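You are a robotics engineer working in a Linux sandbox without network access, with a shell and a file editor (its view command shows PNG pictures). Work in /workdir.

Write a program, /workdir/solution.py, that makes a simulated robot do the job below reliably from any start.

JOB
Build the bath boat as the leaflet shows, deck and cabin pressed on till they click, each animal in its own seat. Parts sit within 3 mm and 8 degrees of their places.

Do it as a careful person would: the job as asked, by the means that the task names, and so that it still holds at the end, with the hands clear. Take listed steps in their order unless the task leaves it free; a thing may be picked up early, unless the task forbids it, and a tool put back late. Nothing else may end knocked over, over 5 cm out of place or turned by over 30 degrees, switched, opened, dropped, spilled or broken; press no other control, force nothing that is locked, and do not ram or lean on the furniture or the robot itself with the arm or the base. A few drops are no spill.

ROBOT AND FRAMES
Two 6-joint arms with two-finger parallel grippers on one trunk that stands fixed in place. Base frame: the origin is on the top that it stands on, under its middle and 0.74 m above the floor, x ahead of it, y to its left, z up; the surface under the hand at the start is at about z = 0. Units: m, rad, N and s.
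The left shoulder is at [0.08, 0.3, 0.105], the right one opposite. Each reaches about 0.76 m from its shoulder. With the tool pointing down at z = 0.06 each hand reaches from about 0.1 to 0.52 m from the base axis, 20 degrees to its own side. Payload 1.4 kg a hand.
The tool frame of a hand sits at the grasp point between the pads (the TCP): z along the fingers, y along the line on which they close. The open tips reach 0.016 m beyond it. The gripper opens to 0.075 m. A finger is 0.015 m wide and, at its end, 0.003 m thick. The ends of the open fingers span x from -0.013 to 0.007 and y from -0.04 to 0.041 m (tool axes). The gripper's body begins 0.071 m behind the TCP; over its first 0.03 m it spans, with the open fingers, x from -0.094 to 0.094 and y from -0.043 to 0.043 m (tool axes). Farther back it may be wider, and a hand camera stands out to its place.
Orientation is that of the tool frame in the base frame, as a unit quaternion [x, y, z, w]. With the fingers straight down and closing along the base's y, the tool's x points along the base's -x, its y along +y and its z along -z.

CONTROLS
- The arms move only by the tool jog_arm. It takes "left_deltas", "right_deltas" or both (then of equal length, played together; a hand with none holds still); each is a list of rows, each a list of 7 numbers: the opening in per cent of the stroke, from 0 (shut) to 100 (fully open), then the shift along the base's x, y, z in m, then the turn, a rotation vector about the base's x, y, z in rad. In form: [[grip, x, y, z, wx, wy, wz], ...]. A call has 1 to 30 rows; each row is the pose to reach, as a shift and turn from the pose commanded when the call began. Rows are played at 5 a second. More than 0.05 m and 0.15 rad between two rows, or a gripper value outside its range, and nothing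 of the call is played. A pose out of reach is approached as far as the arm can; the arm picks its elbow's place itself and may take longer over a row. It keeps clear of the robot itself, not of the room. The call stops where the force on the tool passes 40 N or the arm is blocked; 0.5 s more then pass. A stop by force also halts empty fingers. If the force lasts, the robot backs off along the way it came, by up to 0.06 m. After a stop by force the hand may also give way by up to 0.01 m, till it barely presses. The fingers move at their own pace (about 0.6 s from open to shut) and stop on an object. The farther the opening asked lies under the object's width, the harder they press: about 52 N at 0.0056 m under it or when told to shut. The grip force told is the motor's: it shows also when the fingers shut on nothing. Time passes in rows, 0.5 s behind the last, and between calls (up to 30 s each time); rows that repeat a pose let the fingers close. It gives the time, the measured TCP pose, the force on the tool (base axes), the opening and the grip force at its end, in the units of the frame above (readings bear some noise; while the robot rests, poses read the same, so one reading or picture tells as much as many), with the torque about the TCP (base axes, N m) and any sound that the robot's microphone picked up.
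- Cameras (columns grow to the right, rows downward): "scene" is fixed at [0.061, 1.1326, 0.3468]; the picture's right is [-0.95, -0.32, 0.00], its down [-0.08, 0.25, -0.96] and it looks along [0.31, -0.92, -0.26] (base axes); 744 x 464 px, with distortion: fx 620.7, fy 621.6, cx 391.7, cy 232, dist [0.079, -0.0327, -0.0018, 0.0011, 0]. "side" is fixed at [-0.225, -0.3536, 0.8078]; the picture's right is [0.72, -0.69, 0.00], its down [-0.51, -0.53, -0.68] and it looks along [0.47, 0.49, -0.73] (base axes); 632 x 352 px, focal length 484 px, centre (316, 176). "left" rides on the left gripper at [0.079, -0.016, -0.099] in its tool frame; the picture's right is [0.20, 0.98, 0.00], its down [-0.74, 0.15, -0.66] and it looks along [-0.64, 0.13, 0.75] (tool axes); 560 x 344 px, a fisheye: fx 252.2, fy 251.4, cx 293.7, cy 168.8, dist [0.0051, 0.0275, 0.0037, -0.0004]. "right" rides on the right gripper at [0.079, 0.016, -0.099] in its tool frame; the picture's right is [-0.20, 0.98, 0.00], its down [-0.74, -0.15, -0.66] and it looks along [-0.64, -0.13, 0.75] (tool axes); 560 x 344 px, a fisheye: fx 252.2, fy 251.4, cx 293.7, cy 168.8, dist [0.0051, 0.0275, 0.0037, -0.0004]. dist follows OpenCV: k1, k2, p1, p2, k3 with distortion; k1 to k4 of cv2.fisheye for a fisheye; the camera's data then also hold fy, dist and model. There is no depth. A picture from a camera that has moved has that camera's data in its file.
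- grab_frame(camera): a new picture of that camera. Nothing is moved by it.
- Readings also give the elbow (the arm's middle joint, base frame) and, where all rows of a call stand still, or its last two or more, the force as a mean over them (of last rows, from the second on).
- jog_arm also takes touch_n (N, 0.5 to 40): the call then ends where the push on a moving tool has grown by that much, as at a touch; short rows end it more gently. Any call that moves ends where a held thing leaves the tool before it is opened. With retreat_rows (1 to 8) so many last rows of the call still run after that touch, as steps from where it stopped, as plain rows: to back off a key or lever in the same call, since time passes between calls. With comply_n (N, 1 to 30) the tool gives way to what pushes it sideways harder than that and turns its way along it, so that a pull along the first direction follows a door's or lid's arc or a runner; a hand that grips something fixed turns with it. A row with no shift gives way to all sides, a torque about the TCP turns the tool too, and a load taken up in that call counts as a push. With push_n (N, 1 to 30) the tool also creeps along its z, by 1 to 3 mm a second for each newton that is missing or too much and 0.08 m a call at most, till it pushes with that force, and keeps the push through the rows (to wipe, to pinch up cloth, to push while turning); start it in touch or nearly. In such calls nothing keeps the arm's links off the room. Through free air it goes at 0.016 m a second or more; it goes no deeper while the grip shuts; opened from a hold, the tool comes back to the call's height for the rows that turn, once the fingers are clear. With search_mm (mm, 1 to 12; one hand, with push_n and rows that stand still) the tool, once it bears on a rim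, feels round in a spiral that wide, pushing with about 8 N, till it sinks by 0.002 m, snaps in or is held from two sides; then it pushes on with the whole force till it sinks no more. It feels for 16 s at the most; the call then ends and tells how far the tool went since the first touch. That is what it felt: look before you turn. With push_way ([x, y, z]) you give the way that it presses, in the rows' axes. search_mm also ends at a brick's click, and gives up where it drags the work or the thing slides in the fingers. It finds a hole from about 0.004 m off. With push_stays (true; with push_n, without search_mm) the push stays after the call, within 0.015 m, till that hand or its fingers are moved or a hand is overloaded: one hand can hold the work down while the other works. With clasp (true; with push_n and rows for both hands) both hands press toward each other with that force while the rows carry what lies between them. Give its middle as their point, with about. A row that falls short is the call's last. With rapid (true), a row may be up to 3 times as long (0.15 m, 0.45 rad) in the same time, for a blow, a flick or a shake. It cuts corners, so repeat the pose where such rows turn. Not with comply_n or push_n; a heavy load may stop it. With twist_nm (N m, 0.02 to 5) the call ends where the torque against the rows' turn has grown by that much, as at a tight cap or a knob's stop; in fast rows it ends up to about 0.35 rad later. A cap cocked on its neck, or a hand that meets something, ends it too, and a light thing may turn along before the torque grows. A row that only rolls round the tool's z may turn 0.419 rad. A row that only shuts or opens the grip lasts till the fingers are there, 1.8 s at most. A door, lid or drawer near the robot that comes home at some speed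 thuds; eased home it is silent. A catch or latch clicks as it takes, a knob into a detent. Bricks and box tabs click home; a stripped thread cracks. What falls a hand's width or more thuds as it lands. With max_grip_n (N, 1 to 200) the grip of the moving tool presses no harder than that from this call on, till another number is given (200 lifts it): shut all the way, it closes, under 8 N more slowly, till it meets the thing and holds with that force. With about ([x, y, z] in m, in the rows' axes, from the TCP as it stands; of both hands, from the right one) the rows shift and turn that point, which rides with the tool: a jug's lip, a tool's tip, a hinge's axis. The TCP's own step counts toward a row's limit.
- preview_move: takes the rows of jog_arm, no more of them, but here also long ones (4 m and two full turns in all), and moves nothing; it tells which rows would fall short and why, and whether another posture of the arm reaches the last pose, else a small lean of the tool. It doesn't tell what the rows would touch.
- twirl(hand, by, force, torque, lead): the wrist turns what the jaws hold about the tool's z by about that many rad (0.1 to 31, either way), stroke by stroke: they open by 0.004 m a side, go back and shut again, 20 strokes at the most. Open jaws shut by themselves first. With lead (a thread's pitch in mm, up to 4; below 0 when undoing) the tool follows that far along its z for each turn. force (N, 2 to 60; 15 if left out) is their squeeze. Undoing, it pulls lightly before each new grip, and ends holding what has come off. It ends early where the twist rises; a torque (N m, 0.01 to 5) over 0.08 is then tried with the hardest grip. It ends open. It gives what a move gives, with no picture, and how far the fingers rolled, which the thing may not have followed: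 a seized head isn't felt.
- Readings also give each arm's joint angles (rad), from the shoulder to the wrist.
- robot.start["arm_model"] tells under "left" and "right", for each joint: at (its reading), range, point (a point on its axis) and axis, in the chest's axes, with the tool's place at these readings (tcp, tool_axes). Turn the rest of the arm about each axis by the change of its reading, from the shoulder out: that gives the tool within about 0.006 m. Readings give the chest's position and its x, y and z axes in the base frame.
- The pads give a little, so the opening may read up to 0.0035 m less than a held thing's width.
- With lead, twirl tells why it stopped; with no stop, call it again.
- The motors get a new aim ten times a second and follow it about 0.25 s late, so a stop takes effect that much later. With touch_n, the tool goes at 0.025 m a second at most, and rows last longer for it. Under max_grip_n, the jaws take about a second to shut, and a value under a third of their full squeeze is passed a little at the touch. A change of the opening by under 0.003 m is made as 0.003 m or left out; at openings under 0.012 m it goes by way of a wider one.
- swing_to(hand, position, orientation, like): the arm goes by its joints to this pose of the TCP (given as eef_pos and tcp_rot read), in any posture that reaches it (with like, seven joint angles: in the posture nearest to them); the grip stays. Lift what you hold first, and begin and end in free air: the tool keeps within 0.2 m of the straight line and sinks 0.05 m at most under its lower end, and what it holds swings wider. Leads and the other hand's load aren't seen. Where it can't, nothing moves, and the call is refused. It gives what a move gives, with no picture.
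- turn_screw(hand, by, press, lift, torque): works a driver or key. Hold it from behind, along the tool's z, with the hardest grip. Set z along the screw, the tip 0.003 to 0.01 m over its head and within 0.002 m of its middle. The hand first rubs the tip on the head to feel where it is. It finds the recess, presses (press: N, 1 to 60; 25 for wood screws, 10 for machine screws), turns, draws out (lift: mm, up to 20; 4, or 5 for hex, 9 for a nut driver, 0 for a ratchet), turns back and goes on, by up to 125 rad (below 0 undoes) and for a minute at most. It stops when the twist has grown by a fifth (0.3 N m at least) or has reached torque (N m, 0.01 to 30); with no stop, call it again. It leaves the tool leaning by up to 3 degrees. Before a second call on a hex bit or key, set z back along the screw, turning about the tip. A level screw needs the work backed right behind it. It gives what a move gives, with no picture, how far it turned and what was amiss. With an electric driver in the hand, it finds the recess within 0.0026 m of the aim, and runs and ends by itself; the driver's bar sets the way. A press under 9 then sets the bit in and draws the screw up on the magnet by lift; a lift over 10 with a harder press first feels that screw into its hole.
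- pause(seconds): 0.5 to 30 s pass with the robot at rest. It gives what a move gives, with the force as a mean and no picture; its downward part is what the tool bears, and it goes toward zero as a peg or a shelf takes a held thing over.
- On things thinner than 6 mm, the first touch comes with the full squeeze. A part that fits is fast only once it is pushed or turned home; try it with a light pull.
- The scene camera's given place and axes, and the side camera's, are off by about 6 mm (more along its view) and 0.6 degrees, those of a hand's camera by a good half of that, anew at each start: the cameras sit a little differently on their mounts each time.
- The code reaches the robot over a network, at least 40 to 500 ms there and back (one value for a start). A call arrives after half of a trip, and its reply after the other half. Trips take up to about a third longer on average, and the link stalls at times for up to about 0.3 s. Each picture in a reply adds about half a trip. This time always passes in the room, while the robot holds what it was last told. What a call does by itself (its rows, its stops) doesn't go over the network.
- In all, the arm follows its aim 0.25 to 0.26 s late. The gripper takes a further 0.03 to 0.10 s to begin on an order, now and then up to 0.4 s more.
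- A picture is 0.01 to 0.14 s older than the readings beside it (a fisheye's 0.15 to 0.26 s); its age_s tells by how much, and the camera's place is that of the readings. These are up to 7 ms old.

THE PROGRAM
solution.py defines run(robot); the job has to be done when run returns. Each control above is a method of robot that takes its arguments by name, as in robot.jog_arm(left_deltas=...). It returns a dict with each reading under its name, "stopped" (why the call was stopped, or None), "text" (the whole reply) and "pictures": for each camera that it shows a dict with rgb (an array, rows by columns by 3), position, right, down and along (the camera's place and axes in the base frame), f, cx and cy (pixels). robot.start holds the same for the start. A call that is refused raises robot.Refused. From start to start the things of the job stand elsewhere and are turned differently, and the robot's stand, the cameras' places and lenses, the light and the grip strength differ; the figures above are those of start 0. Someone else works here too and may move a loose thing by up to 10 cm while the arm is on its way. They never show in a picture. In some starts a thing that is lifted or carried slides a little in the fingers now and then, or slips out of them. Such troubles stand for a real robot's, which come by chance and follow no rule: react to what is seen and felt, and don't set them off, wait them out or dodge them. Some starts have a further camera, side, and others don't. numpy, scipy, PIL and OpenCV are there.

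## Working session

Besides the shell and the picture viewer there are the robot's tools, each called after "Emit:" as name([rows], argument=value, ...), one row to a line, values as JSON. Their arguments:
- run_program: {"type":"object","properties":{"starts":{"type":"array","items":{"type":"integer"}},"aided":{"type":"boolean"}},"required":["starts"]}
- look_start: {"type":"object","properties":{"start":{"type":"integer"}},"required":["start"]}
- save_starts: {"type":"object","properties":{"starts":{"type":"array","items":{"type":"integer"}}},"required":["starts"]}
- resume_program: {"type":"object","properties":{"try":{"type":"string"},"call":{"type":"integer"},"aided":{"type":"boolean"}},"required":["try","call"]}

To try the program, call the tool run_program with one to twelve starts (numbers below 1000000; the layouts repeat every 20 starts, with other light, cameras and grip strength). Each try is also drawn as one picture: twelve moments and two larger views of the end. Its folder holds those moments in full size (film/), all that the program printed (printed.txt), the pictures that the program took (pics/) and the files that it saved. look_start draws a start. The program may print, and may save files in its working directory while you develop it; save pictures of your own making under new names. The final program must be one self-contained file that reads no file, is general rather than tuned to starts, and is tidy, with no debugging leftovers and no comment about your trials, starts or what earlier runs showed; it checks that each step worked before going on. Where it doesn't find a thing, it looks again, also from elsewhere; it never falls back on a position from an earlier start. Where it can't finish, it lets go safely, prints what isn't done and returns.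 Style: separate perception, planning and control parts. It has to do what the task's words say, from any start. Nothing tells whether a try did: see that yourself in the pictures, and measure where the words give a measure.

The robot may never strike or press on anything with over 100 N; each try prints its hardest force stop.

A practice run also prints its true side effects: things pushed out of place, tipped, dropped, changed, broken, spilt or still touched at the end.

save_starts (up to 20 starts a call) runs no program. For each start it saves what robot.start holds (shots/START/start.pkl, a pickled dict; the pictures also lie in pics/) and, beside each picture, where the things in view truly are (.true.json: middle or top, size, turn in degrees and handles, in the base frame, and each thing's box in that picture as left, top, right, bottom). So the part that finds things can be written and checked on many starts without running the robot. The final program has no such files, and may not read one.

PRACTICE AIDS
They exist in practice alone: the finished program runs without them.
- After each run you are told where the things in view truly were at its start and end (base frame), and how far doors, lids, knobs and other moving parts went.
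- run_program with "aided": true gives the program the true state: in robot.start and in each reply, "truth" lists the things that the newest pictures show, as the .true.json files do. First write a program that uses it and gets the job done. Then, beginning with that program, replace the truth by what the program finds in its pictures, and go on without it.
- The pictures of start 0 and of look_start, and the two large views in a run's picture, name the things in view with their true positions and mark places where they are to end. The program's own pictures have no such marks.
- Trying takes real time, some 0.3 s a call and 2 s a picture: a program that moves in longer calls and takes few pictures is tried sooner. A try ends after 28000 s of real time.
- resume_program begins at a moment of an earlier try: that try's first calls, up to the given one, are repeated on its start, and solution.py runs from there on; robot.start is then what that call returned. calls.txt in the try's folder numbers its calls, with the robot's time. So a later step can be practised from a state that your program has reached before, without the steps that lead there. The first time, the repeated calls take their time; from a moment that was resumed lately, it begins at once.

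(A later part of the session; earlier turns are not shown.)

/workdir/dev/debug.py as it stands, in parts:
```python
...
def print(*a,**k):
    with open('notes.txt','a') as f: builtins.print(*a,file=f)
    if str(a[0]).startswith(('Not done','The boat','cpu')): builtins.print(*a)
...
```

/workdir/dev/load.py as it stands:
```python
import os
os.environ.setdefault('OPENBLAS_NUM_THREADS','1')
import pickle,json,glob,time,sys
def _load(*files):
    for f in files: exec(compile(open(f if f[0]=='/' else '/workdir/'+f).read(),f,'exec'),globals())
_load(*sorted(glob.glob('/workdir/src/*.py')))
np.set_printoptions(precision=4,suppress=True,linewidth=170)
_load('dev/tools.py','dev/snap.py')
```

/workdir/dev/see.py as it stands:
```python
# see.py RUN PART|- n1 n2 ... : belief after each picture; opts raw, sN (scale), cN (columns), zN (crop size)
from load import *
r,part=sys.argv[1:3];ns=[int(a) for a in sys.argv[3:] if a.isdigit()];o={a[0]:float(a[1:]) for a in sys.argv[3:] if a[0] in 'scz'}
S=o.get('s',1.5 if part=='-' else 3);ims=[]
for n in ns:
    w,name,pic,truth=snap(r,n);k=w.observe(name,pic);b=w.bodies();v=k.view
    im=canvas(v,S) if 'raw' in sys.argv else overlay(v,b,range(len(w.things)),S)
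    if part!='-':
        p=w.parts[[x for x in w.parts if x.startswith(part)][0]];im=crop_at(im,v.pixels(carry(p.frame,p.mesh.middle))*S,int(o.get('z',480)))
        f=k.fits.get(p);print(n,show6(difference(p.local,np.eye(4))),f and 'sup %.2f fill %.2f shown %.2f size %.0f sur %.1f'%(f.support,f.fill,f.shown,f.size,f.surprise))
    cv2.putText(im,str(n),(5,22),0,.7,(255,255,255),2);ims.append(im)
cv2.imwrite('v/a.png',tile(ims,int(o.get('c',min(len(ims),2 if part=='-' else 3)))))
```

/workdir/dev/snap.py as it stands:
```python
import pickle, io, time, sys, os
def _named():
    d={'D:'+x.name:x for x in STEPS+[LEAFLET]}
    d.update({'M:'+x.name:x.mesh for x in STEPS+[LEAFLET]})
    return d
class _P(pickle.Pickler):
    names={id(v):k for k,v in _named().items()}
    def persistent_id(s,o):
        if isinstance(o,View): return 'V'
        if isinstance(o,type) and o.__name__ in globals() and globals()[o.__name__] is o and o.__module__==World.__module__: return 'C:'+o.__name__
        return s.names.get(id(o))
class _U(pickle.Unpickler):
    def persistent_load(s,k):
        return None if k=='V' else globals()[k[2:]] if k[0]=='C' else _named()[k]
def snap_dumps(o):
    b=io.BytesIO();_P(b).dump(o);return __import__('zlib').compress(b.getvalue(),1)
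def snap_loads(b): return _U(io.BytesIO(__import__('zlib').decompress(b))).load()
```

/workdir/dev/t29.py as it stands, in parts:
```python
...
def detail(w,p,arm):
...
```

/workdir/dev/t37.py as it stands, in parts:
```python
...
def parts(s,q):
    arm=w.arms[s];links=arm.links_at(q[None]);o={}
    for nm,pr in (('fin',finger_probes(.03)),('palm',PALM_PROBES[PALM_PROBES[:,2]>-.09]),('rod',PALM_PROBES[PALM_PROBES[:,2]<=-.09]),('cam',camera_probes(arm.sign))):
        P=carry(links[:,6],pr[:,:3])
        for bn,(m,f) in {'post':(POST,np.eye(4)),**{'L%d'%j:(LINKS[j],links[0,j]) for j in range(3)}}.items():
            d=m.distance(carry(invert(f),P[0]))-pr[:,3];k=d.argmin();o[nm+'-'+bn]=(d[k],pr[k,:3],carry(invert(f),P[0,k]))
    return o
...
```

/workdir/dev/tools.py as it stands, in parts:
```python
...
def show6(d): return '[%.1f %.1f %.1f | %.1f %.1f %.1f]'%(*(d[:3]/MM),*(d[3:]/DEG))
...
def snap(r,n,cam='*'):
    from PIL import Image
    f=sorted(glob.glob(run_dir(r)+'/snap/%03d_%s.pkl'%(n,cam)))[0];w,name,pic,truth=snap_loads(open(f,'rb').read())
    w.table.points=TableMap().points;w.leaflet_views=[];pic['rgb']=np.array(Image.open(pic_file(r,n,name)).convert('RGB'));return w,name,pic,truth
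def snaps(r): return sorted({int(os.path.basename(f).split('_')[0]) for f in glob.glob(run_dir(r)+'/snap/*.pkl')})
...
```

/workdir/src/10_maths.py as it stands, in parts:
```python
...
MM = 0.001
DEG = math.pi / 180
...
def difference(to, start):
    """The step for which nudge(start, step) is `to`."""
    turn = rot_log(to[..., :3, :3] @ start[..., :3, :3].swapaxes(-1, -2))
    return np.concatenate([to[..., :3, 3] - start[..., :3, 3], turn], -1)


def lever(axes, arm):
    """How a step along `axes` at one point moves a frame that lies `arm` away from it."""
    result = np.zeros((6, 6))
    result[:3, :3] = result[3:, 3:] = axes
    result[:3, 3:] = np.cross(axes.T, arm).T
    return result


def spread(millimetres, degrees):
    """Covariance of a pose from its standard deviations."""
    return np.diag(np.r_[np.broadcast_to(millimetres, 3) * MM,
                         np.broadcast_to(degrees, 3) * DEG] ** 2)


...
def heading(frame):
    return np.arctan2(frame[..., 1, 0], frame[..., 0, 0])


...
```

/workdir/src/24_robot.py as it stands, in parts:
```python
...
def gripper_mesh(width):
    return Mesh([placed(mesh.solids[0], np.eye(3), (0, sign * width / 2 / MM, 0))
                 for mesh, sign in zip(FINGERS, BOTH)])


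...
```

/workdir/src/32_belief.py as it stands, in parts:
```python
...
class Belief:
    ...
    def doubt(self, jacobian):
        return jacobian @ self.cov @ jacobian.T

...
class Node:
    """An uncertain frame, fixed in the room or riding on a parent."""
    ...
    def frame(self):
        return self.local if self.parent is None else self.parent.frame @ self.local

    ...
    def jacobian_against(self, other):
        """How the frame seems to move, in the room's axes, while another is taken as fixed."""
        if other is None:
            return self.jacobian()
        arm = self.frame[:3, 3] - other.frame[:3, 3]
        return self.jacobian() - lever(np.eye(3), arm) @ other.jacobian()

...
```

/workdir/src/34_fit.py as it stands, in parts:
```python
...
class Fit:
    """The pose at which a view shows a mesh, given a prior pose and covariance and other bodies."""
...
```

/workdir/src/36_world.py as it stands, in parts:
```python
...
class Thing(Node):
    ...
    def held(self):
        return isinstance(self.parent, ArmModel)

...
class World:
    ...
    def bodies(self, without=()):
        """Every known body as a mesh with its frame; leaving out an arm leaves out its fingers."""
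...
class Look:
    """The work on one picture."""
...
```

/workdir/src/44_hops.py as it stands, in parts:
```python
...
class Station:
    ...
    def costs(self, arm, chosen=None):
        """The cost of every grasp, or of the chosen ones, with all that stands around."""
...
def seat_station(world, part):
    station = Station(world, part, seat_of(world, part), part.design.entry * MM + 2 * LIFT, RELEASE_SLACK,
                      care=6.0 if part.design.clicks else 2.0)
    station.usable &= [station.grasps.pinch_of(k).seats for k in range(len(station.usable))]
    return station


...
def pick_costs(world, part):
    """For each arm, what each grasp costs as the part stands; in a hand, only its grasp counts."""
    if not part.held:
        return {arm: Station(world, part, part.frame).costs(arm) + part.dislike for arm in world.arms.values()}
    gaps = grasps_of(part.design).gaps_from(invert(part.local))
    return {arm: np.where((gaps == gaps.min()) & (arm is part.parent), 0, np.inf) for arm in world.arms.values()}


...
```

```bash
cd /workdir && cat src/40_room.py; cat dev/t29.py; grep -n "==\|At the\|berth" runs/023_start97/notes.txt; grep -l "slipped" runs/*/notes.txt | while read f; do echo $f $(grep -h slipped $f); done
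```

```text
# ======================================================================================
# Planning: clearance and paths
# ======================================================================================


def probes_on(mesh, spacing, margin, chosen=lambda points: slice(None)):
    """Small balls (x, y, z, radius) that cover a mesh. Spacing and margin are in mm."""
    points = mesh.skin(spacing * MM / 2)
    points = points[chosen(points)]
    first = np.unique((points / (spacing * MM)).round() + 0.0, axis=0, return_index=True)[1]
    return np.c_[points[first], np.full(len(first), margin * MM)]


def beads(start, end, radius):
    count = int(norm(np.subtract(end, start)) / radius) + 2
    return np.c_[np.linspace(start, end, count), np.full(count, radius)] * MM


LINK_PROBES = {2: beads((0, 0, 60), (0, 0, 264), 58),
               3: np.r_[beads((0, 0, 10), (20, 0, 50), 62), beads((70, 0, 60), (245, 0, 60), 52)],
               4: np.r_[beads((0, 0, 0), (0, 0, -70), 54), beads((40, 0, -74), (85, 0, -74), 50)]}
FINGER_PROBES = [np.r_[probes_on(mesh, 3, 0, lambda points: points[:, 2] > 0),
                       probes_on(mesh, 6, 1, lambda points: np.abs(points[:, 2] + 0.013) < 0.013),
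                       probes_on(mesh, 11, 3, lambda points: points[:, 2] < -0.026)] for mesh in FINGERS]
PALM_PROBES = probes_on(PALM, 22, 7)
TALLEST_PART = 0.075
TIGHT, AMPLE = 1 * MM, 4 * MM  # the least gap that a hand may leave, and one that is enough
JOINT_PACE = np.array([0.4, 0.4, 0.3, 0.2, 0.17, 0.08])  # about how far (m) each joint moves the hand


def finger_probes(width):
    return np.concatenate([probes + [0, sign * width / 2, 0, 0] for probes, sign in zip(FINGER_PROBES, BOTH)])


def camera_probes(sign):
    return beads((-10, -16 * sign, -112), (87, -16 * sign, -108), 19)


@functools.lru_cache(32)
def load_probes(mesh):
    return probes_on(mesh, 3 + mesh.radius / MM / 15, 1)


def gaps_to(mesh, frame, points, radii, within=0.03):
    """For each set of balls, the least gap to a body, which may have a frame for each set."""
    centre = carry(frame, mesh.middle[None])
    near = norm(points - centre) < mesh.radius + radii + within
    gaps = np.full(near.shape, within)
    if near.any():
        back = invert(frame)
        local = carry(back, points[near]) if frame.ndim == 2 else carry(back, points)[near]
        gaps[near] = mesh.distance(local) - np.broadcast_to(radii, near.shape)[near]
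    return np.minimum(gaps.min(-1), within)


def guarded(gaps, margin, least=None):
    """Gaps less a margin, into which they may reach down to `least`: within it they count for little."""
    least = margin / 5 if least is None else least
    return np.maximum(gaps - margin, np.minimum((gaps - least) / ((margin - least) / AMPLE + 1), AMPLE))


class Room:
    """What one arm has to keep clear of, with its fingers open by `width` and perhaps a load."""

    def __init__(self, world, arm, width, load=None, without=()):
        self.arm, self.world = arm, world
        self.hand = np.r_[finger_probes(width), PALM_PROBES, camera_probes(arm.sign)]
        if load is not None:
            mesh, in_tool = load
            self.hand = np.r_[self.hand, np.c_[carry(in_tool, load_probes(mesh)[:, :3]), load_probes(mesh)[:, 3]]]
        self.bodies = [(thing.mesh, thing.frame, 0.025 * (thing is world.leaflet))
                       for thing in world.things if thing not in without and thing.root.parent is not arm]
        self.bodies += [(guess.mesh, guess.frame, 0.005) for guess in world.guesses if guess.evidence > 0.8
                        and all(norm(guess.frame[:2, 3] - thing.frame[:2, 3]) > 0.03 for thing in world.things)]
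        self.bodies += [(POST, np.eye(4), 0.02)]
        for other in world.arms.values():
            if other in without:
                self.bodies += [(SHOULDER_SPACE, other.links[0], 0.015)] * (other is not arm)
            elif other is not arm:
                self.avoid(other.links)

    @classmethod
    def as_it_is(cls, world, arm):
        return cls(world, arm, arm.width, arm.held and (world.whole_mesh(arm.held), arm.held.local))

    def avoid(self, links):
        """Keep clear of the other arm with its links at these frames."""
        self.bodies += [(mesh, frame, 0.025) for mesh, frame in zip(LINKS, links)] + [(HAND_SPACE, links[6], 0.015)]

    def clearance(self, joints):
        """The least gap, up to 3 cm, between the arm and all else for each row of joint readings."""
        return np.concatenate([self._clearance(joints[k:k + 200]) for k in range(0, len(joints), 200)] or [[]])

    def _clearance(self, joints):
        links = self.arm.links_at(joints)
        hand = carry(links[:, 6], self.hand[:, :3])
        points = np.concatenate([hand] + [carry(links[:, k], probes[:, :3])
                                          for k, probes in LINK_PROBES.items()], 1)
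        radii = np.concatenate([self.hand, *LINK_PROBES.values()])[:, 3]
        gaps = [np.min(points[..., 2] - radii, 1), guarded(np.min(self.world.before_wall(points) - radii, 1), 0.02)]
        low, high = points.min((0, 1)) - 0.12, points.max((0, 1)) + 0.12
        for mesh, frame, margin in self.bodies:
            middle = carry(frame, mesh.middle)
            if norm(middle - np.clip(middle, low, high)) < mesh.radius:
                gaps.append(guarded(gaps_to(mesh, frame, points, radii, 0.03 + margin), margin))
        return np.min(gaps + self._own_gaps(joints), 0)

    def _own_gaps(self, joints):
        """The gaps that the robot itself insists on. It goes by its readings."""
        links, probes = link_frames(self.arm.sign, joints), self.hand[self.hand[:, 2] > -0.13]
        hand = carry(links[:, 6], probes[:, :3])

        def gaps(mesh, frame):
            return gaps_to(mesh, frame, hand, probes[:, 3], 0.05)

        return [*(guarded(gaps(FOOT_SPACE, foot_of(sign)), 0.022, -0.006) for sign in BOTH),
                *(guarded(gaps(LINKS[k], links[:, k]), 0.015, -0.008) for k in (1, 2)),
                gaps(LINKS[3], links[:, 3])]

    def heights(self, joints):
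        tools = self.arm.links_at(joints)[:, 6]
        return np.min(tools[:, 2, :3] @ self.hand[:, :3].T, 1) + tools[:, 2, 3]

    def way_out(self, tool, way, gap):
        """How far the tool has to go one way from a pose to have that much room, or the most."""
        distances = np.arange(0, 0.09, 0.003)
        joints = self.arm.joints_for(pose(tool[:3, :3], tool[:3, 3] + np.outer(distances, way)))
        gaps = self.clearance(joints[np.logical_and.accumulate(np.isfinite(joints[:, 0]))])
        return distances[np.argmax(np.minimum(gaps, gap))] if len(gaps) else 0.0

    def route(self, start, goal, floor, margin):
        """Waypoints of a short path that keeps away from things and soon gets above `floor`, or None."""
        ends = np.array([start, goal])
        gaps, heights = np.minimum(self.clearance(ends), margin), self.heights(ends) - 0.01
        if gaps[1] < -1 * MM:
            return None
        gaps -= np.clip(0.4 * np.abs(gaps), 0.6 * MM, 3 * MM)

        def passable(joints):
            away = norm((joints[:, None] - ends) * JOINT_PACE)
            return ((self.heights(joints) > np.minimum(floor, np.min(heights + 0.4 * away, 1)))
                    & (self.clearance(joints) > np.minimum(margin, np.min(gaps + 7.5 * margin * away, 1))))

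        nodes = np.r_[ends, detours(start, goal)]
        nodes = nodes[passable(nodes)]
        lengths = norm((nodes[:, None] - nodes) * JOINT_PACE) + 0.01
        checked = np.zeros(lengths.shape, bool)
        for _ in range(400):
            before = dijkstra(lengths, indices=1, return_predecessors=True)[1]
            if before[0] < 0:
                return None
            path = [0]
            while path[-1] != 1:
                path.append(before[path[-1]])
            leg = next((leg for leg in zip(path, path[1:]) if not checked[leg]), None)
            if leg is None:
                return nodes[path]
            checked[leg] = checked[leg[::-1]] = True
            if not passable(np.linspace(*nodes[list(leg)], int(lengths[leg] / 0.01) + 2)).all():
                lengths[leg] = lengths[leg[::-1]] = 0
        return None


def detours(start, goal, count=70):
    """Postures to go by: along the straight way, but raised, drawn in or turned."""
    share = np.clip(RANDOM.uniform(-0.5, 1.5, (count, 1)), 0, 1)
    size = np.linspace(0.1, 1, count)[:, None]
    raised = RANDOM.random((count, 1)) * [0, -0.5, -0.5, 0.7, 0, 0]
    drawn_in = RANDOM.random((count, 1)) ** 2 * [0, -1, 1, 0, 0, 0]
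    turned = RANDOM.standard_normal((count, 6)) * [0.15, 0, 0, 0.25, 0.2, 0.5] * size
    return np.clip(start + share * (goal - start) + size * (raised + drawn_in + turned), SAFE_LOW, SAFE_HIGH)
from load import *
import load;load.note=lambda *a:0
def detail(w,p,arm):
    st=Station(w,p,p.frame);g=st.grasps;al=np.arange(len(g.tools));rc=st.reach_costs(arm,al)
    ok=np.flatnonzero(np.isfinite(rc));rows=[]
    names={id(t.mesh):t.name for t in w.things}
    for k in ok:
        po=st.postures(arm,np.array([k]))[:,0]
        room=st._room(arm,min(g.widths[k]+PICK_SLACK,STROKE))
        out=[]
        for q,nm in zip(po,'gls'):
            links=arm.links_at(q[None]);hand=carry(links[:,6],room.hand[:,:3])
            sets={'hand':(hand,room.hand[:,3])}
            for j,pr in LINK_PROBES.items(): sets['L%d'%j]=(carry(links[:,j],pr[:,:3]),pr[:,3])
            for sn,(pts,rad) in sets.items():
                for mesh,frame,margin in room.bodies:
                    out.append((gaps_to(mesh,frame,pts,rad,0.06)[0],nm,sn,names.get(id(mesh),'robot'),margin))
                out.append((np.min(w.before_wall(pts)-rad),nm,sn,'wall',0.02))
            front=room.hand[:,2]>-0.13
            for j in range(4): out.append((gaps_to(LINKS[j],links[:,j],hand[:,front],room.hand[front,3])[0],nm,'hand','self%d'%j,0))
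        out.sort(key=lambda o:guarded(o[0],o[4]))
        rows.append((guarded(out[0][0],out[0][4]),g.kinds[k],round(rc[k],1),po[0].round(2),['%.0f %s %s %s'%(o[0]*1000,*o[1:4]) for o in out[:3]]))
    for r in sorted(rows,key=lambda r:-r[0])[:8]: print(*r[1:])
if __name__=='__main__':
    w=true_world(1);detail(w,w.parts['fore funnel'],w.arms['right'])
    w=true_world(11);print(w.table.wall);detail(w,w.parts['hood'],w.arms['right']);print();detail(w,w.parts['hood'],w.arms['left'])
22:    berth 28.4 113 [20.5 20.5 21.2]
23:    == hull hull l w24 tilt10 r0.40 c0.3 via(0.22,0.03)
32:At the hull: the fingers missed the hull.
34:    berth 28.5 111 [21.  21.4 21.8]
35:    == hull hull l w24 tilt0 r0.40 c0.7 via(0.22,0.03)
44:At the hull: the fingers missed the hull.
46:    berth 28.5 114 [21.  21.2 21.6]
47:    == hull hull r w24 tilt30 r0.55 c0.9 via(0.22,0.03)
65:    == ballast ballast r w17 tilt0 r0.12 c2.9
200:    == wheel wheel l w42 tilt20 r0.50 c0.7
208:At the wheel: the wheel lies otherwise than planned for.
210:    == wheel wheel l w42 tilt30 r0.55 c1.4
249:    == deck deck l w31 tilt30 r0.56 c4.7 via(0.50,0.10)
271:    == deck deck l w39 tilt0 r0.47 c0.1
301:    == hood hood l w52 tilt10 r0.26 c0.4
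329:    == cabin cabin r w48 tilt0 r0.34 c0.2
369:    == roof roof l w54 tilt20 r0.49 c1.2
397:    == aft funnel None None
399:At the aft funnel: no grasp is in reach.
401:    == aft funnel None None
404:At the aft funnel: no grasp is in reach.
406:    == aft funnel None None
408:At the aft funnel: no grasp is in reach.
410:    == aft funnel None None
412:At the aft funnel: no grasp is in reach.
runs/018_start29/notes.txt At the wheel: the deck has slipped out.
runs/023_start74/notes.txt At the ballast: the ballast has slipped out. At the ballast: the ballast has slipped out.
runs/023_start76/notes.txt At the ballast: the ballast has slipped out.
```

```bash
cd /workdir/dev && sed -n 22,66p ../runs/023_start97/notes.txt | cut -c1-200; ls ../runs/023_start97/ ; cat > t61.py <<'E'
from load import *
import load;load.note=lambda *a:0
from t29 import detail
w,cam,pic,truth=snap('023_start97',425)
for t in w.things: print(t.name,(t.frame[:3,3]/MM).round(),round(heading(t.frame)/DEG))
p=w.parts['aft funnel']
for arm in w.arms.values():
    print(arm.side,'pick',np.min(pick_costs(w,p)[arm]),'seat',np.min(seat_station(w,p).costs(arm)))
    detail(w,p,arm)
E
python3 t61.py
```

```text
    berth 28.4 113 [20.5 20.5 21.2]
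    == hull hull l w24 tilt10 r0.40 c0.3 via(0.22,0.03)
    #40 l t128 0.6s fits:hul3,hoo4,dec5,whe4
    overrun [-0. -0. -0. -5. -6. -3.] [-1.  1.  1. -1.  1. -1.] [0.5 -1.5 -0.3 | -0.4 -0.0 -0.2]
    #42 l t132 0.2s fits:hul3,dec5,hoo4,whe4,lea3
    pick error [1.0 3.8 20.1 | 0.7 0.3 0.0]
    overrun [ 3. -2. -1.  1.  2. -1.] [-1.  1.  1. -1.  1. -1.] [0.1 -0.9 1.1 | 0.0 -0.2 -0.2]
    #44 l t135 0.2s fits:hul3,dec5,hoo5,whe5,lea3
    pick error [0.9 1.1 1.3 | 0.2 0.0 0.2]
    width 0.0 0.0245
At the hull: the fingers missed the hull.
    mishap 
    berth 28.5 111 [21.  21.4 21.8]
    == hull hull l w24 tilt0 r0.40 c0.7 via(0.22,0.03)
    #52 l t145 0.4s fits:hul3,hoo4,dec3,whe4
    overrun [ 2. -5.  5. -7.  7.  0.] [-1.  1.  1. -1.  1. -1.] [0.8 0.0 1.0 | 0.1 -0.6 -0.1]
    #54 l t148 0.3s fits:hul3,hoo5,whe4,lea3
    pick error [0.8 0.7 18.4 | 0.1 0.1 0.4]
    overrun [-1.  1. -3.  1.  0.  3.] [-1.  1.  1. -1.  1. -1.] [0.6 0.1 0.5 | -0.0 -0.1 0.2]
    #56 l t151 0.2s fits:hul3,hoo5,whe5,lea5
    pick error [0.4 1.2 0.4 | 0.1 0.1 0.1]
    width 0.0 0.0245
At the hull: the fingers missed the hull.
    mishap 
    berth 28.5 114 [21.  21.2 21.6]
    == hull hull r w24 tilt30 r0.55 c0.9 via(0.22,0.03)
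    #67 r t177 1.0s fits:hul4,whe5,hoo4,dec4,mas7,lif4,lea6
    overrun [-1. -4. -8. -3.  6. -0.] [ 1.  1. -1. -1.  1.  1.] [2.8 1.4 5.2 | 0.5 -0.8 -0.2]
    #69 r t181 0.3s fits:hul4,whe5,hoo5,dec4,mas7,lif4,lea6
    pick error [7.7 2.5 29.0 | 0.3 1.3 0.2]
    overrun [ 0. -0. -3. 12.  4. -0.] [ 1.  1. -1. -1.  1.  1.] [-1.0 -1.9 0.1 | -0.5 0.2 -0.1]
    #71 r t184 0.4s fits:hul4,whe4,dec5,mas7,lif3,lea6
    pick error [2.8 0.8 1.9 | 0.3 0.5 0.1]
    overrun [ 1. -5.  9. -8.  4. -1.] [ 1.  1. -1. -1.  1.  1.] [0.1 -0.3 0.3 | -0.0 -0.3 -0.0]
    #73 r t189 0.3s fits:hul4,whe4,dec4,mas7,lif3,lea6
    pick error [1.2 0.3 1.0 | 0.2 0.2 0.2]
    width 0.024 0.0245
    #76 r t192 0.3s fits:hul3,whe4,mas6,dec5,lif3,lea6
    in hand [1.6 -0.1 0.2 | 0.0 0.4 0.0]
    #79 r t199 0.5s fits:hul3,gir4,hoo6,lio7,lif3
    overrun [ 2. -3. 10. -8. 15. -2.] [ 1.  1.  1. -1.  1.  1.] [0.9 -2.0 -2.1 | -0.4 -0.8 0.3]
    put [0.9 0.2 -0.2 | -0.0 -0.4 0.1] 1.94
    #86 r t210 0.4s fits:hul4,hoo6,gir4,lio6,lif3
    == ballast ballast r w17 tilt0 r0.12 c2.9
    #90 r t227 0.7s fits:bal6,lio6,hul5
calls.txt
film
film.png
log.pkl
notes.txt
pics
printed.txt
snap
solution.py
leaflet [ 626. -103.    0.] -44
hull [222.  23.   0.] -29
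ballast [232.  18.   4.] -29
wheel [129.  75.   8.] -29
deck [222.  23.  35.] -29
hood [129.  75.  45.] -29
cabin [189.  41.  45.] -29
roof [189.  41.  73.] -29
aft funnel [ 275. -167.    0.] 9
fore funnel [ 275. -167.   -0.] -90
mast [431. 226.  -0.] -64
lifebuoy [386. 312.  -0.] -40
lion [ 76. -75.   0.] 134
giraffe [169. -87.   0.] 42
fox [419. -92.  -0.] -77
left pick inf seat 0.07439446175188015
[  0 -20   5   0] 0.3 [ 1.17  0.86  0.89  1.06  1.33 -0.8 ] ['5 g hand fore funnel', '6 l hand fore funnel', '25 s hand fore funnel']
[  0 -20  10   0] 0.2 [ 1.18  0.8   1.02  0.9   1.49 -0.27] ['5 g hand fore funnel', '5 l hand fore funnel', '26 s hand fore funnel']
[  0 -20  10   0] 0.2 [ 1.19  0.8   1.03  0.89  1.59 -0.01] ['5 l hand fore funnel', '5 g hand fore funnel', '25 s hand fore funnel']
[  0 -30   5   0] 0.5 [1.28 0.82 0.98 1.04 2.06 1.07] ['5 g hand fore funnel', '6 l hand fore funnel', '39 s L4 robot']
[  0 -20   5   0] 1.1 [1.23 0.94 0.74 1.22 1.89 1.04] ['5 g hand fore funnel', '6 l hand fore funnel', '26 s hand fore funnel']
[  0 -40  10   0] 0.6 [ 1.2   0.48  1.67  0.21  1.6  -0.01] ['5 g hand fore funnel', '5 l hand fore funnel', '8 s hand roof']
[  0 -40   5   0] 0.6 [ 1.2   0.46  1.68  0.22  1.6  -0.01] ['5 g hand fore funnel', '6 l hand fore funnel', '9 s hand roof']
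[  0 -30  10   0] 0.3 [ 1.2   0.61  1.39  0.54  1.59 -0.01] ['5 l hand fore funnel', '5 g hand fore funnel', '21 g hand giraffe']
right pick inf seat 0.1464605546950151
[  0 -40  10   0] 0.8 [ 0.72 -0.43  2.63  0.36  1.94  0.52] ['5 g hand fore funnel', '6 l hand fore funnel', '24 s hand fore funnel']
[ 0 10  5  0] 0.2 [0.27 0.02 2.2  0.99 1.42 1.48] ['5 g hand fore funnel', '6 l hand fore funnel', '50 g L4 leaflet']
[0 0 5 0] 0.1 [0.41 0.07 2.11 1.   1.59 1.1 ] ['5 g hand fore funnel', '6 l hand fore funnel', '24 s hand fore funnel']
[  0 -20   5   0] 0.2 [ 0.59 -0.17  2.32  0.71  1.73  0.47] ['5 g hand fore funnel', '6 l hand fore funnel', '26 s hand fore funnel']
[  0 -10   5   0] 0.0 [ 0.54 -0.01  2.17  0.86  1.65  0.44] ['5 g hand fore funnel', '6 l hand fore funnel', '25 s hand fore funnel']
[  0 -40  10   0] 0.8 [ 0.26 -0.07  2.32  0.85  0.9  -1.38] ['5 g hand fore funnel', '6 l hand fore funnel', '24 s hand fore funnel']
[  0 -10   5   0] 0.1 [ 0.61 -0.01  2.17  0.95  1.43 -1.06] ['5 g hand fore funnel', '6 l hand fore funnel', '25 s hand fore funnel']
[  0 -45  10   0] 1.0 [ 0.2  -0.05  2.34  0.86  0.81 -1.45] ['5 l hand fore funnel', '5 g hand fore funnel', '24 s hand fore funnel']
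```

```bash
cd /workdir/dev && sed -n 1,22p ../runs/023_start97/notes.txt | cut -c1-200; grep -n "funnel" ../runs/023_start97/notes.txt | cut -c1-200 | head -20; cat > t62.py <<'E'
from load import *
import load;load.note=lambda *a:0
r='023_start97'
for n in snaps(r)[:40]:
    w,cam,pic,truth=snap(r,n)
    print(n,cam[0],[(p.found,(p.frame[:2,3]/MM).round()) for p in w.parts.values() if 'funnel' in p.name],[np.round(t['centre'],3)[:2] for t in truth or [] if 'funnel' in t['name']])
E
python3 t62.py; cat src/32_belief.py 2>/dev/null || cat ../src/32_belief.py
```

```text
    #0 s t0 5.3s fits:
    #0 s t0 2.1s fits:lea5
    #0 r t0 2.8s fits:cab5,dec4,whe4,fox4,fun5,fun5 NEW cabin,fore funnel,wheel,fox,aft funnel,deck
    #0 l t0 2.3s fits:whe3,lea3,roo4,lif7,mas4 NEW lifebuoy,mast,roof
    #2 r t19 2.2s fits:dec5,roo5,whe4,mas6,hul3,hoo7,gir5,lio6 NEW lion,giraffe,hood,hull
    #4 l t26 1.2s fits:dec5,roo5,lif6,lio6
    #6 l t31 1.0s fits:lio4
    #9 r t40 1.7s fits:
    turn lion 7 [-0.434 -0.448 -0.521 -0.701 -0.736 -0.524 -0.007  0.    -0.451 -0.704 -0.729 -0.56 ]
    #12 r t48 3.5s fits:hul4,hoo6,dec5,gir5,lio6,mas7
    #15 r t59 1.3s fits:hoo6,lio6,mas7,lif4
    #18 l t67 0.6s fits:
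    #20 l t71 0.7s fits:
    #22 r t75 1.4s fits:hoo7,gir5,lio6,lif4
    #24 r t79 0.8s fits:
    #26 l t82 0.9s fits:
    #28 r t87 2.2s fits:cab4,hul4,dec4,hoo5,gir5,fox5,lio6,fun5,whe4,fun6,mas5 DENIED leaflet
    recovered cabin [4.2 -2.1 1.0 | -0.3 -0.5 0.6]
    #30 r t92 1.5s fits:cab3,dec5,fox4,whe4,gir5,lio7,fun5,fun4,lea4
    #32 r t98 0.9s fits:hul4,whe5,dec4,fox5,cab6,roo5,mas7
    #34 r t103 1.3s fits:cab3,gir5,fox5,whe5,fun4,fun3,lea6,bal6 NEW ballast
    berth 28.4 113 [20.5 20.5 21.2]
3:    #0 r t0 2.8s fits:cab5,dec4,whe4,fox4,fun5,fun5 NEW cabin,fore funnel,wheel,fox,aft funnel,deck
202:    recovered fore funnel [-0.2 0.2 -0.0 | -0.0 -0.0 -2.5]
235:    recovered fore funnel [-0.6 1.3 -0.0 | 0.0 0.0 -2.2]
397:    == aft funnel None None
399:At the aft funnel: no grasp is in reach.
401:    == aft funnel None None
402:    recovered fore funnel [-0.1 0.3 0.2 | -0.0 0.0 -7.7]
404:At the aft funnel: no grasp is in reach.
406:    == aft funnel None None
408:At the aft funnel: no grasp is in reach.
410:    == aft funnel None None
412:At the aft funnel: no grasp is in reach.
414:Not done: aft funnel, fore funnel, mast, lifebuoy, lion, giraffe, fox
0 l [(True, array([ 278., -167.])), (True, array([ 278., -167.]))] []
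2 r [(True, array([ 274., -170.])), (True, array([ 274., -170.]))] [array([ 0.211, -0.145]), array([ 0.263, -0.166])]
4 l [(True, array([ 274., -168.])), (True, array([ 274., -168.]))] [array([ 0.211, -0.145]), array([ 0.263, -0.166])]
6 l [(True, array([ 272., -167.])), (True, array([ 272., -167.]))] [array([ 0.211, -0.145]), array([ 0.263, -0.166])]
9 r [(True, array([ 273., -167.])), (True, array([ 273., -167.]))] [array([ 0.211, -0.145]), array([ 0.263, -0.166])]
12 r [(True, array([ 273., -167.])), (True, array([ 273., -167.]))] [array([ 0.211, -0.145]), array([ 0.263, -0.166])]
15 r [(True, array([ 274., -167.])), (True, array([ 274., -167.]))] [array([ 0.211, -0.145]), array([ 0.263, -0.166])]
18 l [(True, array([ 274., -167.])), (True, array([ 274., -167.]))] [array([ 0.211, -0.145]), array([ 0.263, -0.166])]
20 l [(True, array([ 274., -167.])), (True, array([ 274., -167.]))] [array([ 0.211, -0.145]), array([ 0.263, -0.166])]
22 r [(True, array([ 274., -167.])), (True, array([ 274., -167.]))] [array([ 0.211, -0.145]), array([ 0.263, -0.166])]
24 r [(True, array([ 274., -167.])), (True, array([ 274., -167.]))] [array([ 0.211, -0.145]), array([ 0.263, -0.166])]
26 l [(True, array([ 274., -167.])), (True, array([ 274., -167.]))] [array([ 0.211, -0.145]), array([ 0.263, -0.166])]
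28 r [(True, array([ 274., -167.])), (True, array([ 274., -167.]))] [array([ 0.211, -0.145]), array([ 0.263, -0.166])]
30 r [(True, array([ 274., -167.])), (True, array([ 274., -167.]))] [array([ 0.211, -0.145]), array([ 0.263, -0.166])]
32 r [(True, array([ 273., -167.])), (True, array([ 273., -167.]))] [array([ 0.211, -0.145]), array([ 0.263, -0.166])]
34 r [(True, array([ 274., -167.])), (True, array([ 274., -167.]))] [array([ 0.211, -0.145]), array([ 0.263, -0.166])]
40 l [(True, array([ 274., -166.])), (True, array([ 274., -166.]))] [array([ 0.211, -0.145]), array([ 0.263, -0.166])]
42 l [(True, array([ 274., -167.])), (True, array([ 274., -167.]))] [array([ 0.211, -0.145]), array([ 0.263, -0.166])]
44 l [(True, array([ 274., -167.])), (True, array([ 274., -167.]))] [array([ 0.211, -0.145]), array([ 0.263, -0.166])]
52 l [(True, array([ 274., -167.])), (True, array([ 274., -167.]))] [array([ 0.211, -0.145]), array([ 0.263, -0.166])]
54 l [(True, array([ 274., -167.])), (True, array([ 274., -167.]))] [array([ 0.211, -0.145]), array([ 0.263, -0.166])]
56 l [(True, array([ 274., -167.])), (True, array([ 274., -167.]))] [array([ 0.211, -0.145]), array([ 0.263, -0.166])]
67 r [(True, array([ 274., -167.])), (True, array([ 274., -167.]))] [array([ 0.211, -0.145]), array([ 0.263, -0.166])]
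69 r [(True, array([ 274., -167.])), (True, array([ 274., -167.]))] [array([ 0.211, -0.145]), array([ 0.263, -0.166])]
71 r [(True, array([ 274., -167.])), (True, array([ 275., -167.]))] [array([ 0.211, -0.145]), array([ 0.263, -0.166])]
73 r [(True, array([ 274., -167.])), (True, array([ 275., -167.]))] [array([ 0.211, -0.145]), array([ 0.263, -0.166])]
76 r [(True, array([ 274., -167.])), (True, array([ 274., -167.]))] [array([ 0.211, -0.145]), array([ 0.263, -0.166])]
79 r [(True, array([ 274., -167.])), (True, array([ 274., -167.]))] [array([ 0.211, -0.145]), array([ 0.263, -0.166])]
86 r [(True, array([ 274., -166.])), (True, array([ 274., -167.]))] [array([ 0.211, -0.145]), array([ 0.263, -0.166])]
90 r [(True, array([ 274., -166.])), (True, array([ 274., -167.]))] [array([ 0.211, -0.145]), array([ 0.263, -0.166])]
92 r [(True, array([ 274., -166.])), (True, array([ 274., -167.]))] [array([ 0.211, -0.145]), array([ 0.263, -0.166])]
94 r [(True, array([ 274., -166.])), (True, array([ 274., -167.]))] [array([ 0.211, -0.145]), array([ 0.263, -0.166])]
97 r [(True, array([ 274., -166.])), (True, array([ 274., -167.]))] [array([ 0.211, -0.145]), array([ 0.263, -0.166])]
100 r [(True, array([ 274., -166.])), (True, array([ 274., -167.]))] [array([ 0.211, -0.145]), array([ 0.263, -0.166])]
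102 r [(True, array([ 274., -167.])), (True, array([ 274., -167.]))] [array([ 0.211, -0.145]), array([ 0.263, -0.166])]
104 r [(True, array([ 274., -167.])), (True, array([ 274., -167.]))] [array([ 0.211, -0.145]), array([ 0.263, -0.166])]
106 r [(True, array([ 274., -167.])), (True, array([ 274., -167.]))] [array([ 0.211, -0.145]), array([ 0.263, -0.166])]
108 r [(True, array([ 274., -167.])), (True, array([ 274., -167.]))] [array([ 0.211, -0.145]), array([ 0.263, -0.166])]
110 r [(True, array([ 274., -167.])), (True, array([ 274., -167.]))] [array([ 0.211, -0.145]), array([ 0.263, -0.166])]
113 r [(True, array([ 274., -167.])), (True, array([ 274., -167.]))] [array([ 0.211, -0.145]), array([ 0.263, -0.166])]
# ======================================================================================
# Perception: what is believed about the robot and the things
# ======================================================================================


class Belief:
    """One Gaussian over the errors of all its members: an error-state Kalman filter."""

    def __init__(self):
        self.cov = np.zeros((0, 0))
        self.members = []

    def enrol(self, member, cov):
        start = len(self.cov)
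        self.cov = block_diag(self.cov, cov)
        self.members.append(member)
        return slice(start, len(self.cov))

    def restate(self, span, jacobian, noise):
        """Make one member's error a function of all errors, plus fresh noise."""
        change = np.eye(len(self.cov))
        change[span] = jacobian
        self.cov = change @ self.cov @ change.T
        self.cov[span, span] += noise

    def doubt(self, jacobian):
        return jacobian @ self.cov @ jacobian.T

    def update(self, jacobian, information, pull):
        """Take in a measurement, given by its information and its weighted residual."""
        link = self.cov @ jacobian.T
        gain = link @ np.linalg.inv(np.eye(len(pull)) + information @ jacobian @ link)
        step = gain @ pull
        self.cov = self.cov - gain @ information @ link.T
        self.cov = (self.cov + self.cov.T) / 2
        for member in self.members:
            member.correct(step[member.span])


class Node:
    """An uncertain frame, fixed in the room or riding on a parent."""

    def __init__(self, belief, parent, local, cov):
        self.belief, self.parent, self.local = belief, parent, local
        self.span = belief.enrol(self, cov)

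    @property
    def frame(self):
        return self.local if self.parent is None else self.parent.frame @ self.local

    def correct(self, step):
        self.local = nudge(self.local, step)

    def jacobian(self):
        """How the frame moves in the room with each error of the belief."""
        result, axes = np.zeros((6, len(self.belief.cov))), np.eye(3)
        if self.parent is not None:
            axes = self.parent.frame[:3, :3]
            result = lever(np.eye(3), axes @ self.local[:3, 3]) @ self.parent.jacobian()
        result[:, self.span] += lever(axes, np.zeros(3))
        return result

    def jacobian_against(self, other):
        """How the frame seems to move, in the room's axes, while another is taken as fixed."""
        if other is None:
            return self.jacobian()
        arm = self.frame[:3, 3] - other.frame[:3, 3]
        return self.jacobian() - lever(np.eye(3), arm) @ other.jacobian()

    def put(self, parent, local, cov):
        """Start afresh at a new place."""
        self.parent, self.local = parent, local
        self.belief.restate(self.span, 0, cov)

    def hand_to(self, parent, noise):
        """Ride on another parent from now on, without moving."""
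        above = np.eye(4) if parent is None else parent.frame
        jacobian = lever(above[:3, :3].T, np.zeros(3)) @ self.jacobian_against(parent)
        self.belief.restate(self.span, jacobian, noise)
        self.parent, self.local = parent, invert(above) @ self.frame

    def loosen(self, noise):
        """Allow for a movement whose covariance is given in the room's axes."""
        axes = np.eye(3) if self.parent is None else self.parent.frame[:3, :3]
        back = lever(axes.T, np.zeros(3))
        self.belief.cov[self.span, self.span] += back @ noise @ back.T

    def constrain(self, other, rows, values, errors):
        """Take in that, as seen from another frame, this one is off by a step with rows @ step = values."""
        information = np.diag(np.asarray(errors) ** -2.0)
        self.belief.update(rows @ self.jacobian_against(other), information, information @ values)


class ArmModel:
    """Where an arm truly is for given motor readings; its frame is that of the tool.

    Its errors are the foot's pose, each joint's zero, each joint's yield under the arm's weight,
    and a slop of the tool that changes with the posture.
    """

    FOOT, ZERO, YIELD, SLOP = (slice(6 * k, 6 * k + 6) for k in range(4))
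    USUAL = np.r_[10, 0, -3, 0, -15, 0, 0, 7, 0, 45, 0, 0, 0, 0.8, 0, 10, 14, 0, np.zeros(6)] / 1000
    DOUBT = np.r_[10, 6, 5, 10, 15, 10, 10, 12, 12, 40, 35, 50, 0, 1, 1, 5, 6, 0,
                  0.5, 0.5, 0.5, 2.5, 2.5, 2.5] / 1000
    BACKLASH = np.array([-3.2, -1.2, -0.2, -0.6, -0.9, -0.9]) / 1000

    def __init__(self, belief, side, joints, width):
        self.belief, self.side, self.sign = belief, side, SIDES[side]
        self.errors = self.USUAL.copy()
        self.span = belief.enrol(self, np.diag(self.DOUBT ** 2))
        self.joints, self.drive, self.width = joints, np.zeros(6), width
        self.held, self.grip = None, 0.0  # the part between the fingers, and their opening on it
        self.balks = []  # postures beyond which it would not go
        self.correct(0)

    def correct(self, step):
        self.errors = self.errors + step
        self.foot = nudge(shift(*foot_of(self.sign)[:2, 3]), self.errors[self.FOOT])
        self.placing = self.foot @ shift(*-foot_of(self.sign)[:2, 3])
        self.torques = gravity_torques(self.sign, self.joints)
        self.bend = self.bend_at(self.torques, self.drive)
        self.links = self.placing @ link_frames(self.sign, self.joints + self.bend)
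        self.frame = nudge(self.links[6], self.errors[self.SLOP])

    def bend_at(self, torques, drive):
        return self.errors[self.ZERO] + self.errors[self.YIELD] * torques + self.BACKLASH * drive

    def jacobian(self):
        twists = joint_twists(self.sign, self.links)
        result = np.zeros((6, len(self.belief.cov)))
        result[:, self.span] = np.c_[lever(np.eye(3), self.frame[:3, 3] - self.foot[:3, 3]),
                                     twists, twists * self.torques, np.eye(6)]
        return result

    def read(self, joints, drive):
        """Take new readings, with the way in which each motor is being driven (-1 to 1)."""
        kept = math.exp(-norm(joints - self.joints) / 0.5 - norm(drive - self.drive) / 25)
        slop = slice(self.span.stop - 6, self.span.stop)
        self.belief.restate(slop, kept * np.eye(len(self.belief.cov))[slop],
                            (1 - kept ** 2) * np.diag(self.DOUBT[self.SLOP] ** 2))
        self.errors[self.SLOP] *= kept
        self.joints, self.drive = joints, drive
        self.correct(0)

    def links_at(self, joints):
        """The true frames of the links and the tool for other readings, or a stack of them."""
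        return self.placing @ link_frames(self.sign, joints + self.bend)

    def joints_for(self, tool):
        """The readings at which the tool has a pose, or a stack of them; NaN out of reach."""
        joints = ideal_joints(self.sign, invert(self.placing) @ tool) - self.bend
        return np.where(np.all((joints > JOINT_LOW) & (joints < JOINT_HIGH), -1)[..., None],
                        joints, np.nan)

    def fine_joints_for(self, tool, drive):
        """The same for one pose, with the yield and the backlash that the arm will have there."""
        bare = nudge(tool, -self.errors[self.SLOP])
        true = ideal_joints(self.sign, invert(self.placing) @ bare)
        return true - self.bend_at(gravity_torques(self.sign, true - self.bend), drive)
```

```bash
cd /workdir/dev && python3 see.py 023_start97 - 44 56 s1.6
```

```text
(no output)
```

View /workdir/dev/v/a.png

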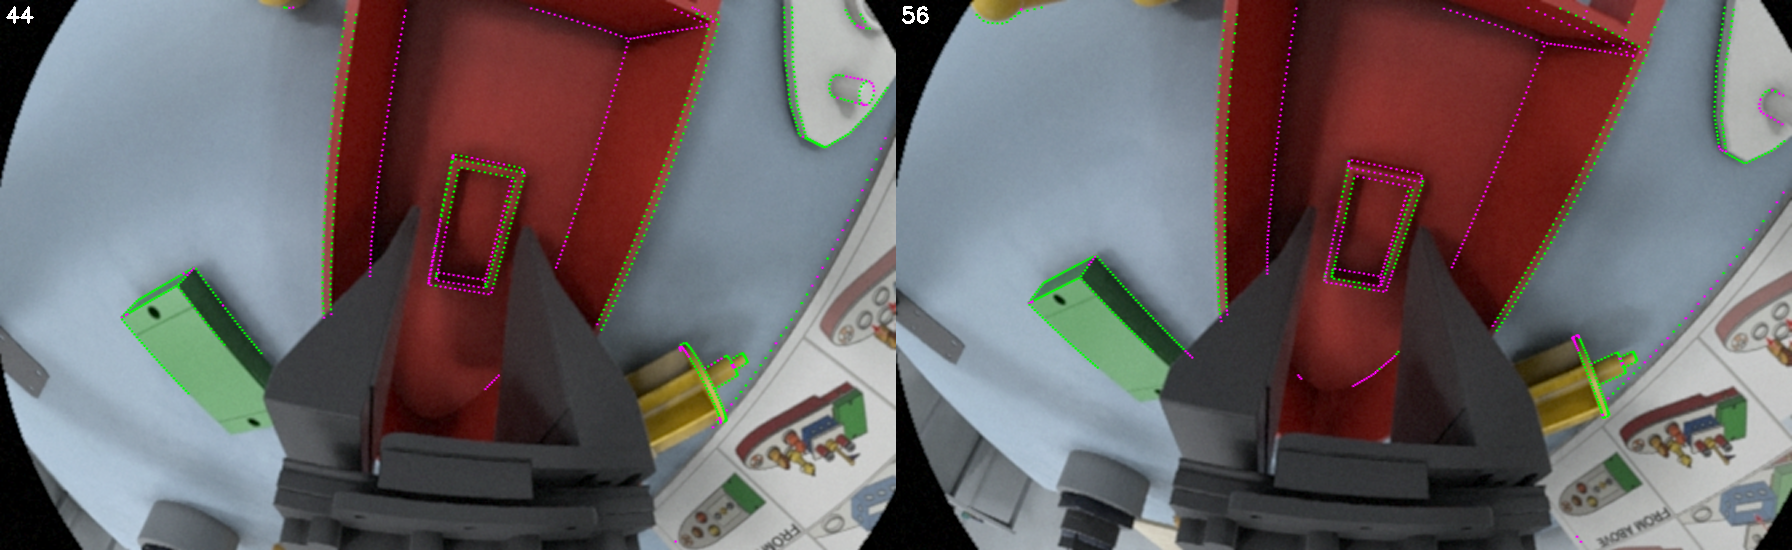

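```bash
cd /workdir/dev && cat > t63.py <<'E'
from load import *
import load;load.note=lambda *a:0
r=sys.argv[1];side=sys.argv[2]
for n in snaps(r):
    if n>int(sys.argv[3]): break
    for cam in (side,):
        f='/workdir/runs/%s/snap/%03d_%s.pkl'%(r,n,cam)
        if not os.path.exists(f): continue
        w,name,pic,truth=snap(r,n) if n else snap(r,n,cam)
        c=w.cameras[cam];arm=w.arms[cam]
        k=Look(w,c,pic)
        J=Node.jacobian_against(arm,c)
        pr=w.belief.doubt(J)
        fit=Fit(k.view,w.bodies([arm]),gripper_mesh(round(arm.width,4)),arm.frame,pr+spread(2,0.3))
        ax=lever(arm.frame[:3,:3].T,np.zeros(3))
        print(n,c.pictures,'w%.0f'%(arm.width*1000),arm.held and arm.held.name,'mount',show6(difference(c.local,c.mount)),'sd',show6(np.sqrt(np.diag(ax@pr@ax.T))),'free step',show6(ax@fit.step),'sup %.2f'%fit.support)
E
grep -n "def snap" -A8 snap.py | head -40; python3 t63.py 023_start97 left 260
```

```text
15:def snap_dumps(o):
16-    b=io.BytesIO();_P(b).dump(o);return __import__('zlib').compress(b.getvalue(),1)
17:def snap_loads(b): return _U(io.BytesIO(__import__('zlib').decompress(b))).load()
0 1 w75 None mount [0.0 0.0 0.0 | 0.0 0.0 0.0] sd [3.6 3.6 3.5 | 0.3 0.4 0.4] free step [-3.3 2.6 4.5 | 0.4 -0.2 0.9] sup 0.37
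4 2 w75 None mount [3.1 -3.5 -4.9 | -0.2 0.1 -0.5] sd [0.4 0.3 0.6 | 0.3 0.3 0.3] free step [4.4 -3.4 -6.7 | -0.4 0.0 -0.2] sup 0.55
6 3 w75 None mount [2.9 -2.7 -5.3 | 0.3 0.2 -0.5] sd [0.3 0.3 0.6 | 0.2 0.2 0.3] free step [4.2 -3.2 -6.8 | 0.1 -0.1 -0.2] sup 0.52
18 4 w75 None mount [2.9 -2.7 -5.3 | 0.3 0.1 -0.6] sd [0.3 0.3 0.6 | 0.2 0.2 0.3] free step [4.1 -3.1 -6.8 | 0.1 -0.3 -0.2] sup 0.40
20 5 w75 None mount [2.9 -2.7 -5.3 | 0.3 0.1 -0.6] sd [0.3 0.3 0.6 | 0.2 0.2 0.3] free step [2.6 -1.4 -2.7 | -0.1 -0.5 0.7] sup 0.26
26 6 w75 None mount [2.9 -2.7 -5.3 | 0.3 0.1 -0.6] sd [0.3 0.3 0.6 | 0.2 0.2 0.3] free step [3.1 -2.0 -4.4 | 0.0 -0.5 0.4] sup 0.28
40 7 w35 None mount [2.9 -2.7 -5.2 | 0.3 0.1 -0.6] sd [0.3 0.3 0.6 | 0.2 0.2 0.3] free step [4.6 -3.3 -7.0 | 0.4 0.6 -0.3] sup 0.37
42 8 w35 None mount [2.9 -2.7 -5.2 | 0.3 0.1 -0.6] sd [0.3 0.3 0.6 | 0.2 0.2 0.3] free step [5.1 -3.4 -7.9 | 0.6 0.3 -0.1] sup 0.35
44 9 w35 None mount [2.8 -2.6 -5.1 | 0.3 0.1 -0.6] sd [0.3 0.3 0.6 | 0.2 0.2 0.3] free step [4.5 -3.3 -6.6 | 0.6 0.5 -0.4] sup 0.32
52 10 w35 None mount [2.8 -2.6 -5.1 | 0.3 0.1 -0.6] sd [0.3 0.3 0.6 | 0.2 0.2 0.3] free step [4.3 -3.3 -6.6 | 0.3 0.5 -0.5] sup 0.37
54 11 w35 None mount [2.7 -2.7 -5.4 | 0.4 0.2 -0.6] sd [0.3 0.3 0.6 | 0.2 0.2 0.3] free step [4.5 -3.3 -6.8 | 0.3 0.8 -0.5] sup 0.37
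56 12 w35 None mount [2.7 -2.7 -5.3 | 0.3 0.2 -0.6] sd [0.3 0.3 0.6 | 0.2 0.2 0.3] free step [4.6 -3.3 -7.0 | 0.5 0.5 -0.4] sup 0.32
127 13 w35 None mount [2.6 -2.6 -5.2 | 0.4 0.2 -0.6] sd [0.3 0.3 0.6 | 0.2 0.2 0.3] free step [2.5 -2.1 -3.6 | 0.1 -0.0 0.6] sup 0.43
173 14 w35 None mount [2.4 -2.7 -4.8 | 0.3 0.1 -0.7] sd [0.3 0.3 0.5 | 0.1 0.1 0.2] free step [4.3 -3.0 -7.4 | 0.3 0.2 -0.2] sup 0.53
218 15 w53 None mount [2.4 -2.7 -4.5 | 0.3 0.1 -0.8] sd [0.3 0.2 0.5 | 0.1 0.1 0.2] free step [3.8 -2.8 -6.5 | 0.2 0.1 -0.4] sup 0.44
220 16 w53 None mount [1.9 -2.4 -4.0 | 0.4 0.1 -0.9] sd [0.3 0.2 0.5 | 0.1 0.1 0.2] free step [3.3 -2.6 -6.1 | 0.3 0.1 -0.5] sup 0.46
225 17 w53 None mount [1.8 -2.4 -4.0 | 0.4 0.1 -0.9] sd [0.3 0.2 0.5 | 0.1 0.1 0.2] free step [3.1 -2.5 -5.7 | 0.3 0.0 -0.6] sup 0.44
227 18 w53 None mount [1.5 -2.4 -3.7 | 0.4 0.1 -0.9] sd [0.3 0.2 0.5 | 0.1 0.1 0.2] free step [3.0 -2.5 -5.5 | 0.3 0.1 -0.7] sup 0.45
229 19 w53 None mount [1.5 -2.4 -3.6 | 0.4 0.1 -0.9] sd [0.3 0.2 0.5 | 0.1 0.1 0.2] free step [3.1 -2.5 -5.9 | 0.4 0.0 -0.5] sup 0.41
231 20 w53 None mount [1.5 -2.4 -3.6 | 0.4 0.1 -0.9] sd [0.3 0.2 0.5 | 0.1 0.1 0.2] free step [3.0 -2.5 -5.7 | 0.4 0.0 -0.6] sup 0.43
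234 21 w41 wheel mount [1.5 -2.4 -3.6 | 0.4 0.1 -0.9] sd [0.3 0.2 0.5 | 0.1 0.1 0.2] free step [3.0 -2.5 -5.4 | 0.4 0.3 -0.6] sup 0.42
237 22 w41 wheel mount [1.5 -2.4 -3.6 | 0.4 0.1 -0.9] sd [0.3 0.2 0.5 | 0.1 0.1 0.2] free step [3.0 -2.4 -5.8 | 0.3 0.1 -0.6] sup 0.44
239 23 w41 wheel mount [1.4 -2.3 -2.8 | 0.3 -0.0 -1.0] sd [0.2 0.2 0.5 | 0.1 0.1 0.2] free step [2.4 -2.1 -4.3 | 0.2 0.2 -0.9] sup 0.45
241 24 w41 wheel mount [1.4 -2.1 -2.7 | 0.3 -0.0 -1.0] sd [0.2 0.2 0.5 | 0.1 0.1 0.2] free step [2.7 -2.0 -5.1 | 0.2 0.1 -0.7] sup 0.47
243 25 w41 wheel mount [1.4 -2.0 -2.6 | 0.3 -0.0 -0.9] sd [0.2 0.2 0.5 | 0.1 0.1 0.2] free step [2.7 -2.0 -5.1 | 0.2 0.1 -0.6] sup 0.47
245 26 w41 wheel mount [1.4 -2.0 -2.6 | 0.3 -0.0 -0.9] sd [0.2 0.2 0.5 | 0.1 0.1 0.2] free step [2.7 -2.0 -5.1 | 0.2 0.1 -0.6] sup 0.47
247 27 w41 wheel mount [1.4 -2.0 -2.6 | 0.3 -0.0 -0.9] sd [0.2 0.2 0.5 | 0.1 0.1 0.2] free step [2.7 -2.0 -5.1 | 0.2 0.1 -0.6] sup 0.47
250 28 w41 wheel mount [1.4 -2.0 -2.6 | 0.3 -0.0 -0.9] sd [0.2 0.2 0.5 | 0.1 0.1 0.2] free step [2.8 -2.0 -5.2 | 0.2 0.1 -0.6] sup 0.47
255 29 w53 None mount [1.4 -2.0 -2.6 | 0.3 -0.0 -0.9] sd [0.2 0.2 0.5 | 0.1 0.1 0.2] free step [2.6 -2.0 -4.8 | 0.2 0.0 -0.7] sup 0.48
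259 30 w42 None mount [1.4 -2.0 -2.7 | 0.3 -0.0 -0.9] sd [0.2 0.2 0.5 | 0.1 0.1 0.2] free step [2.5 -2.0 -4.7 | 0.2 0.1 -0.7] sup 0.50
```

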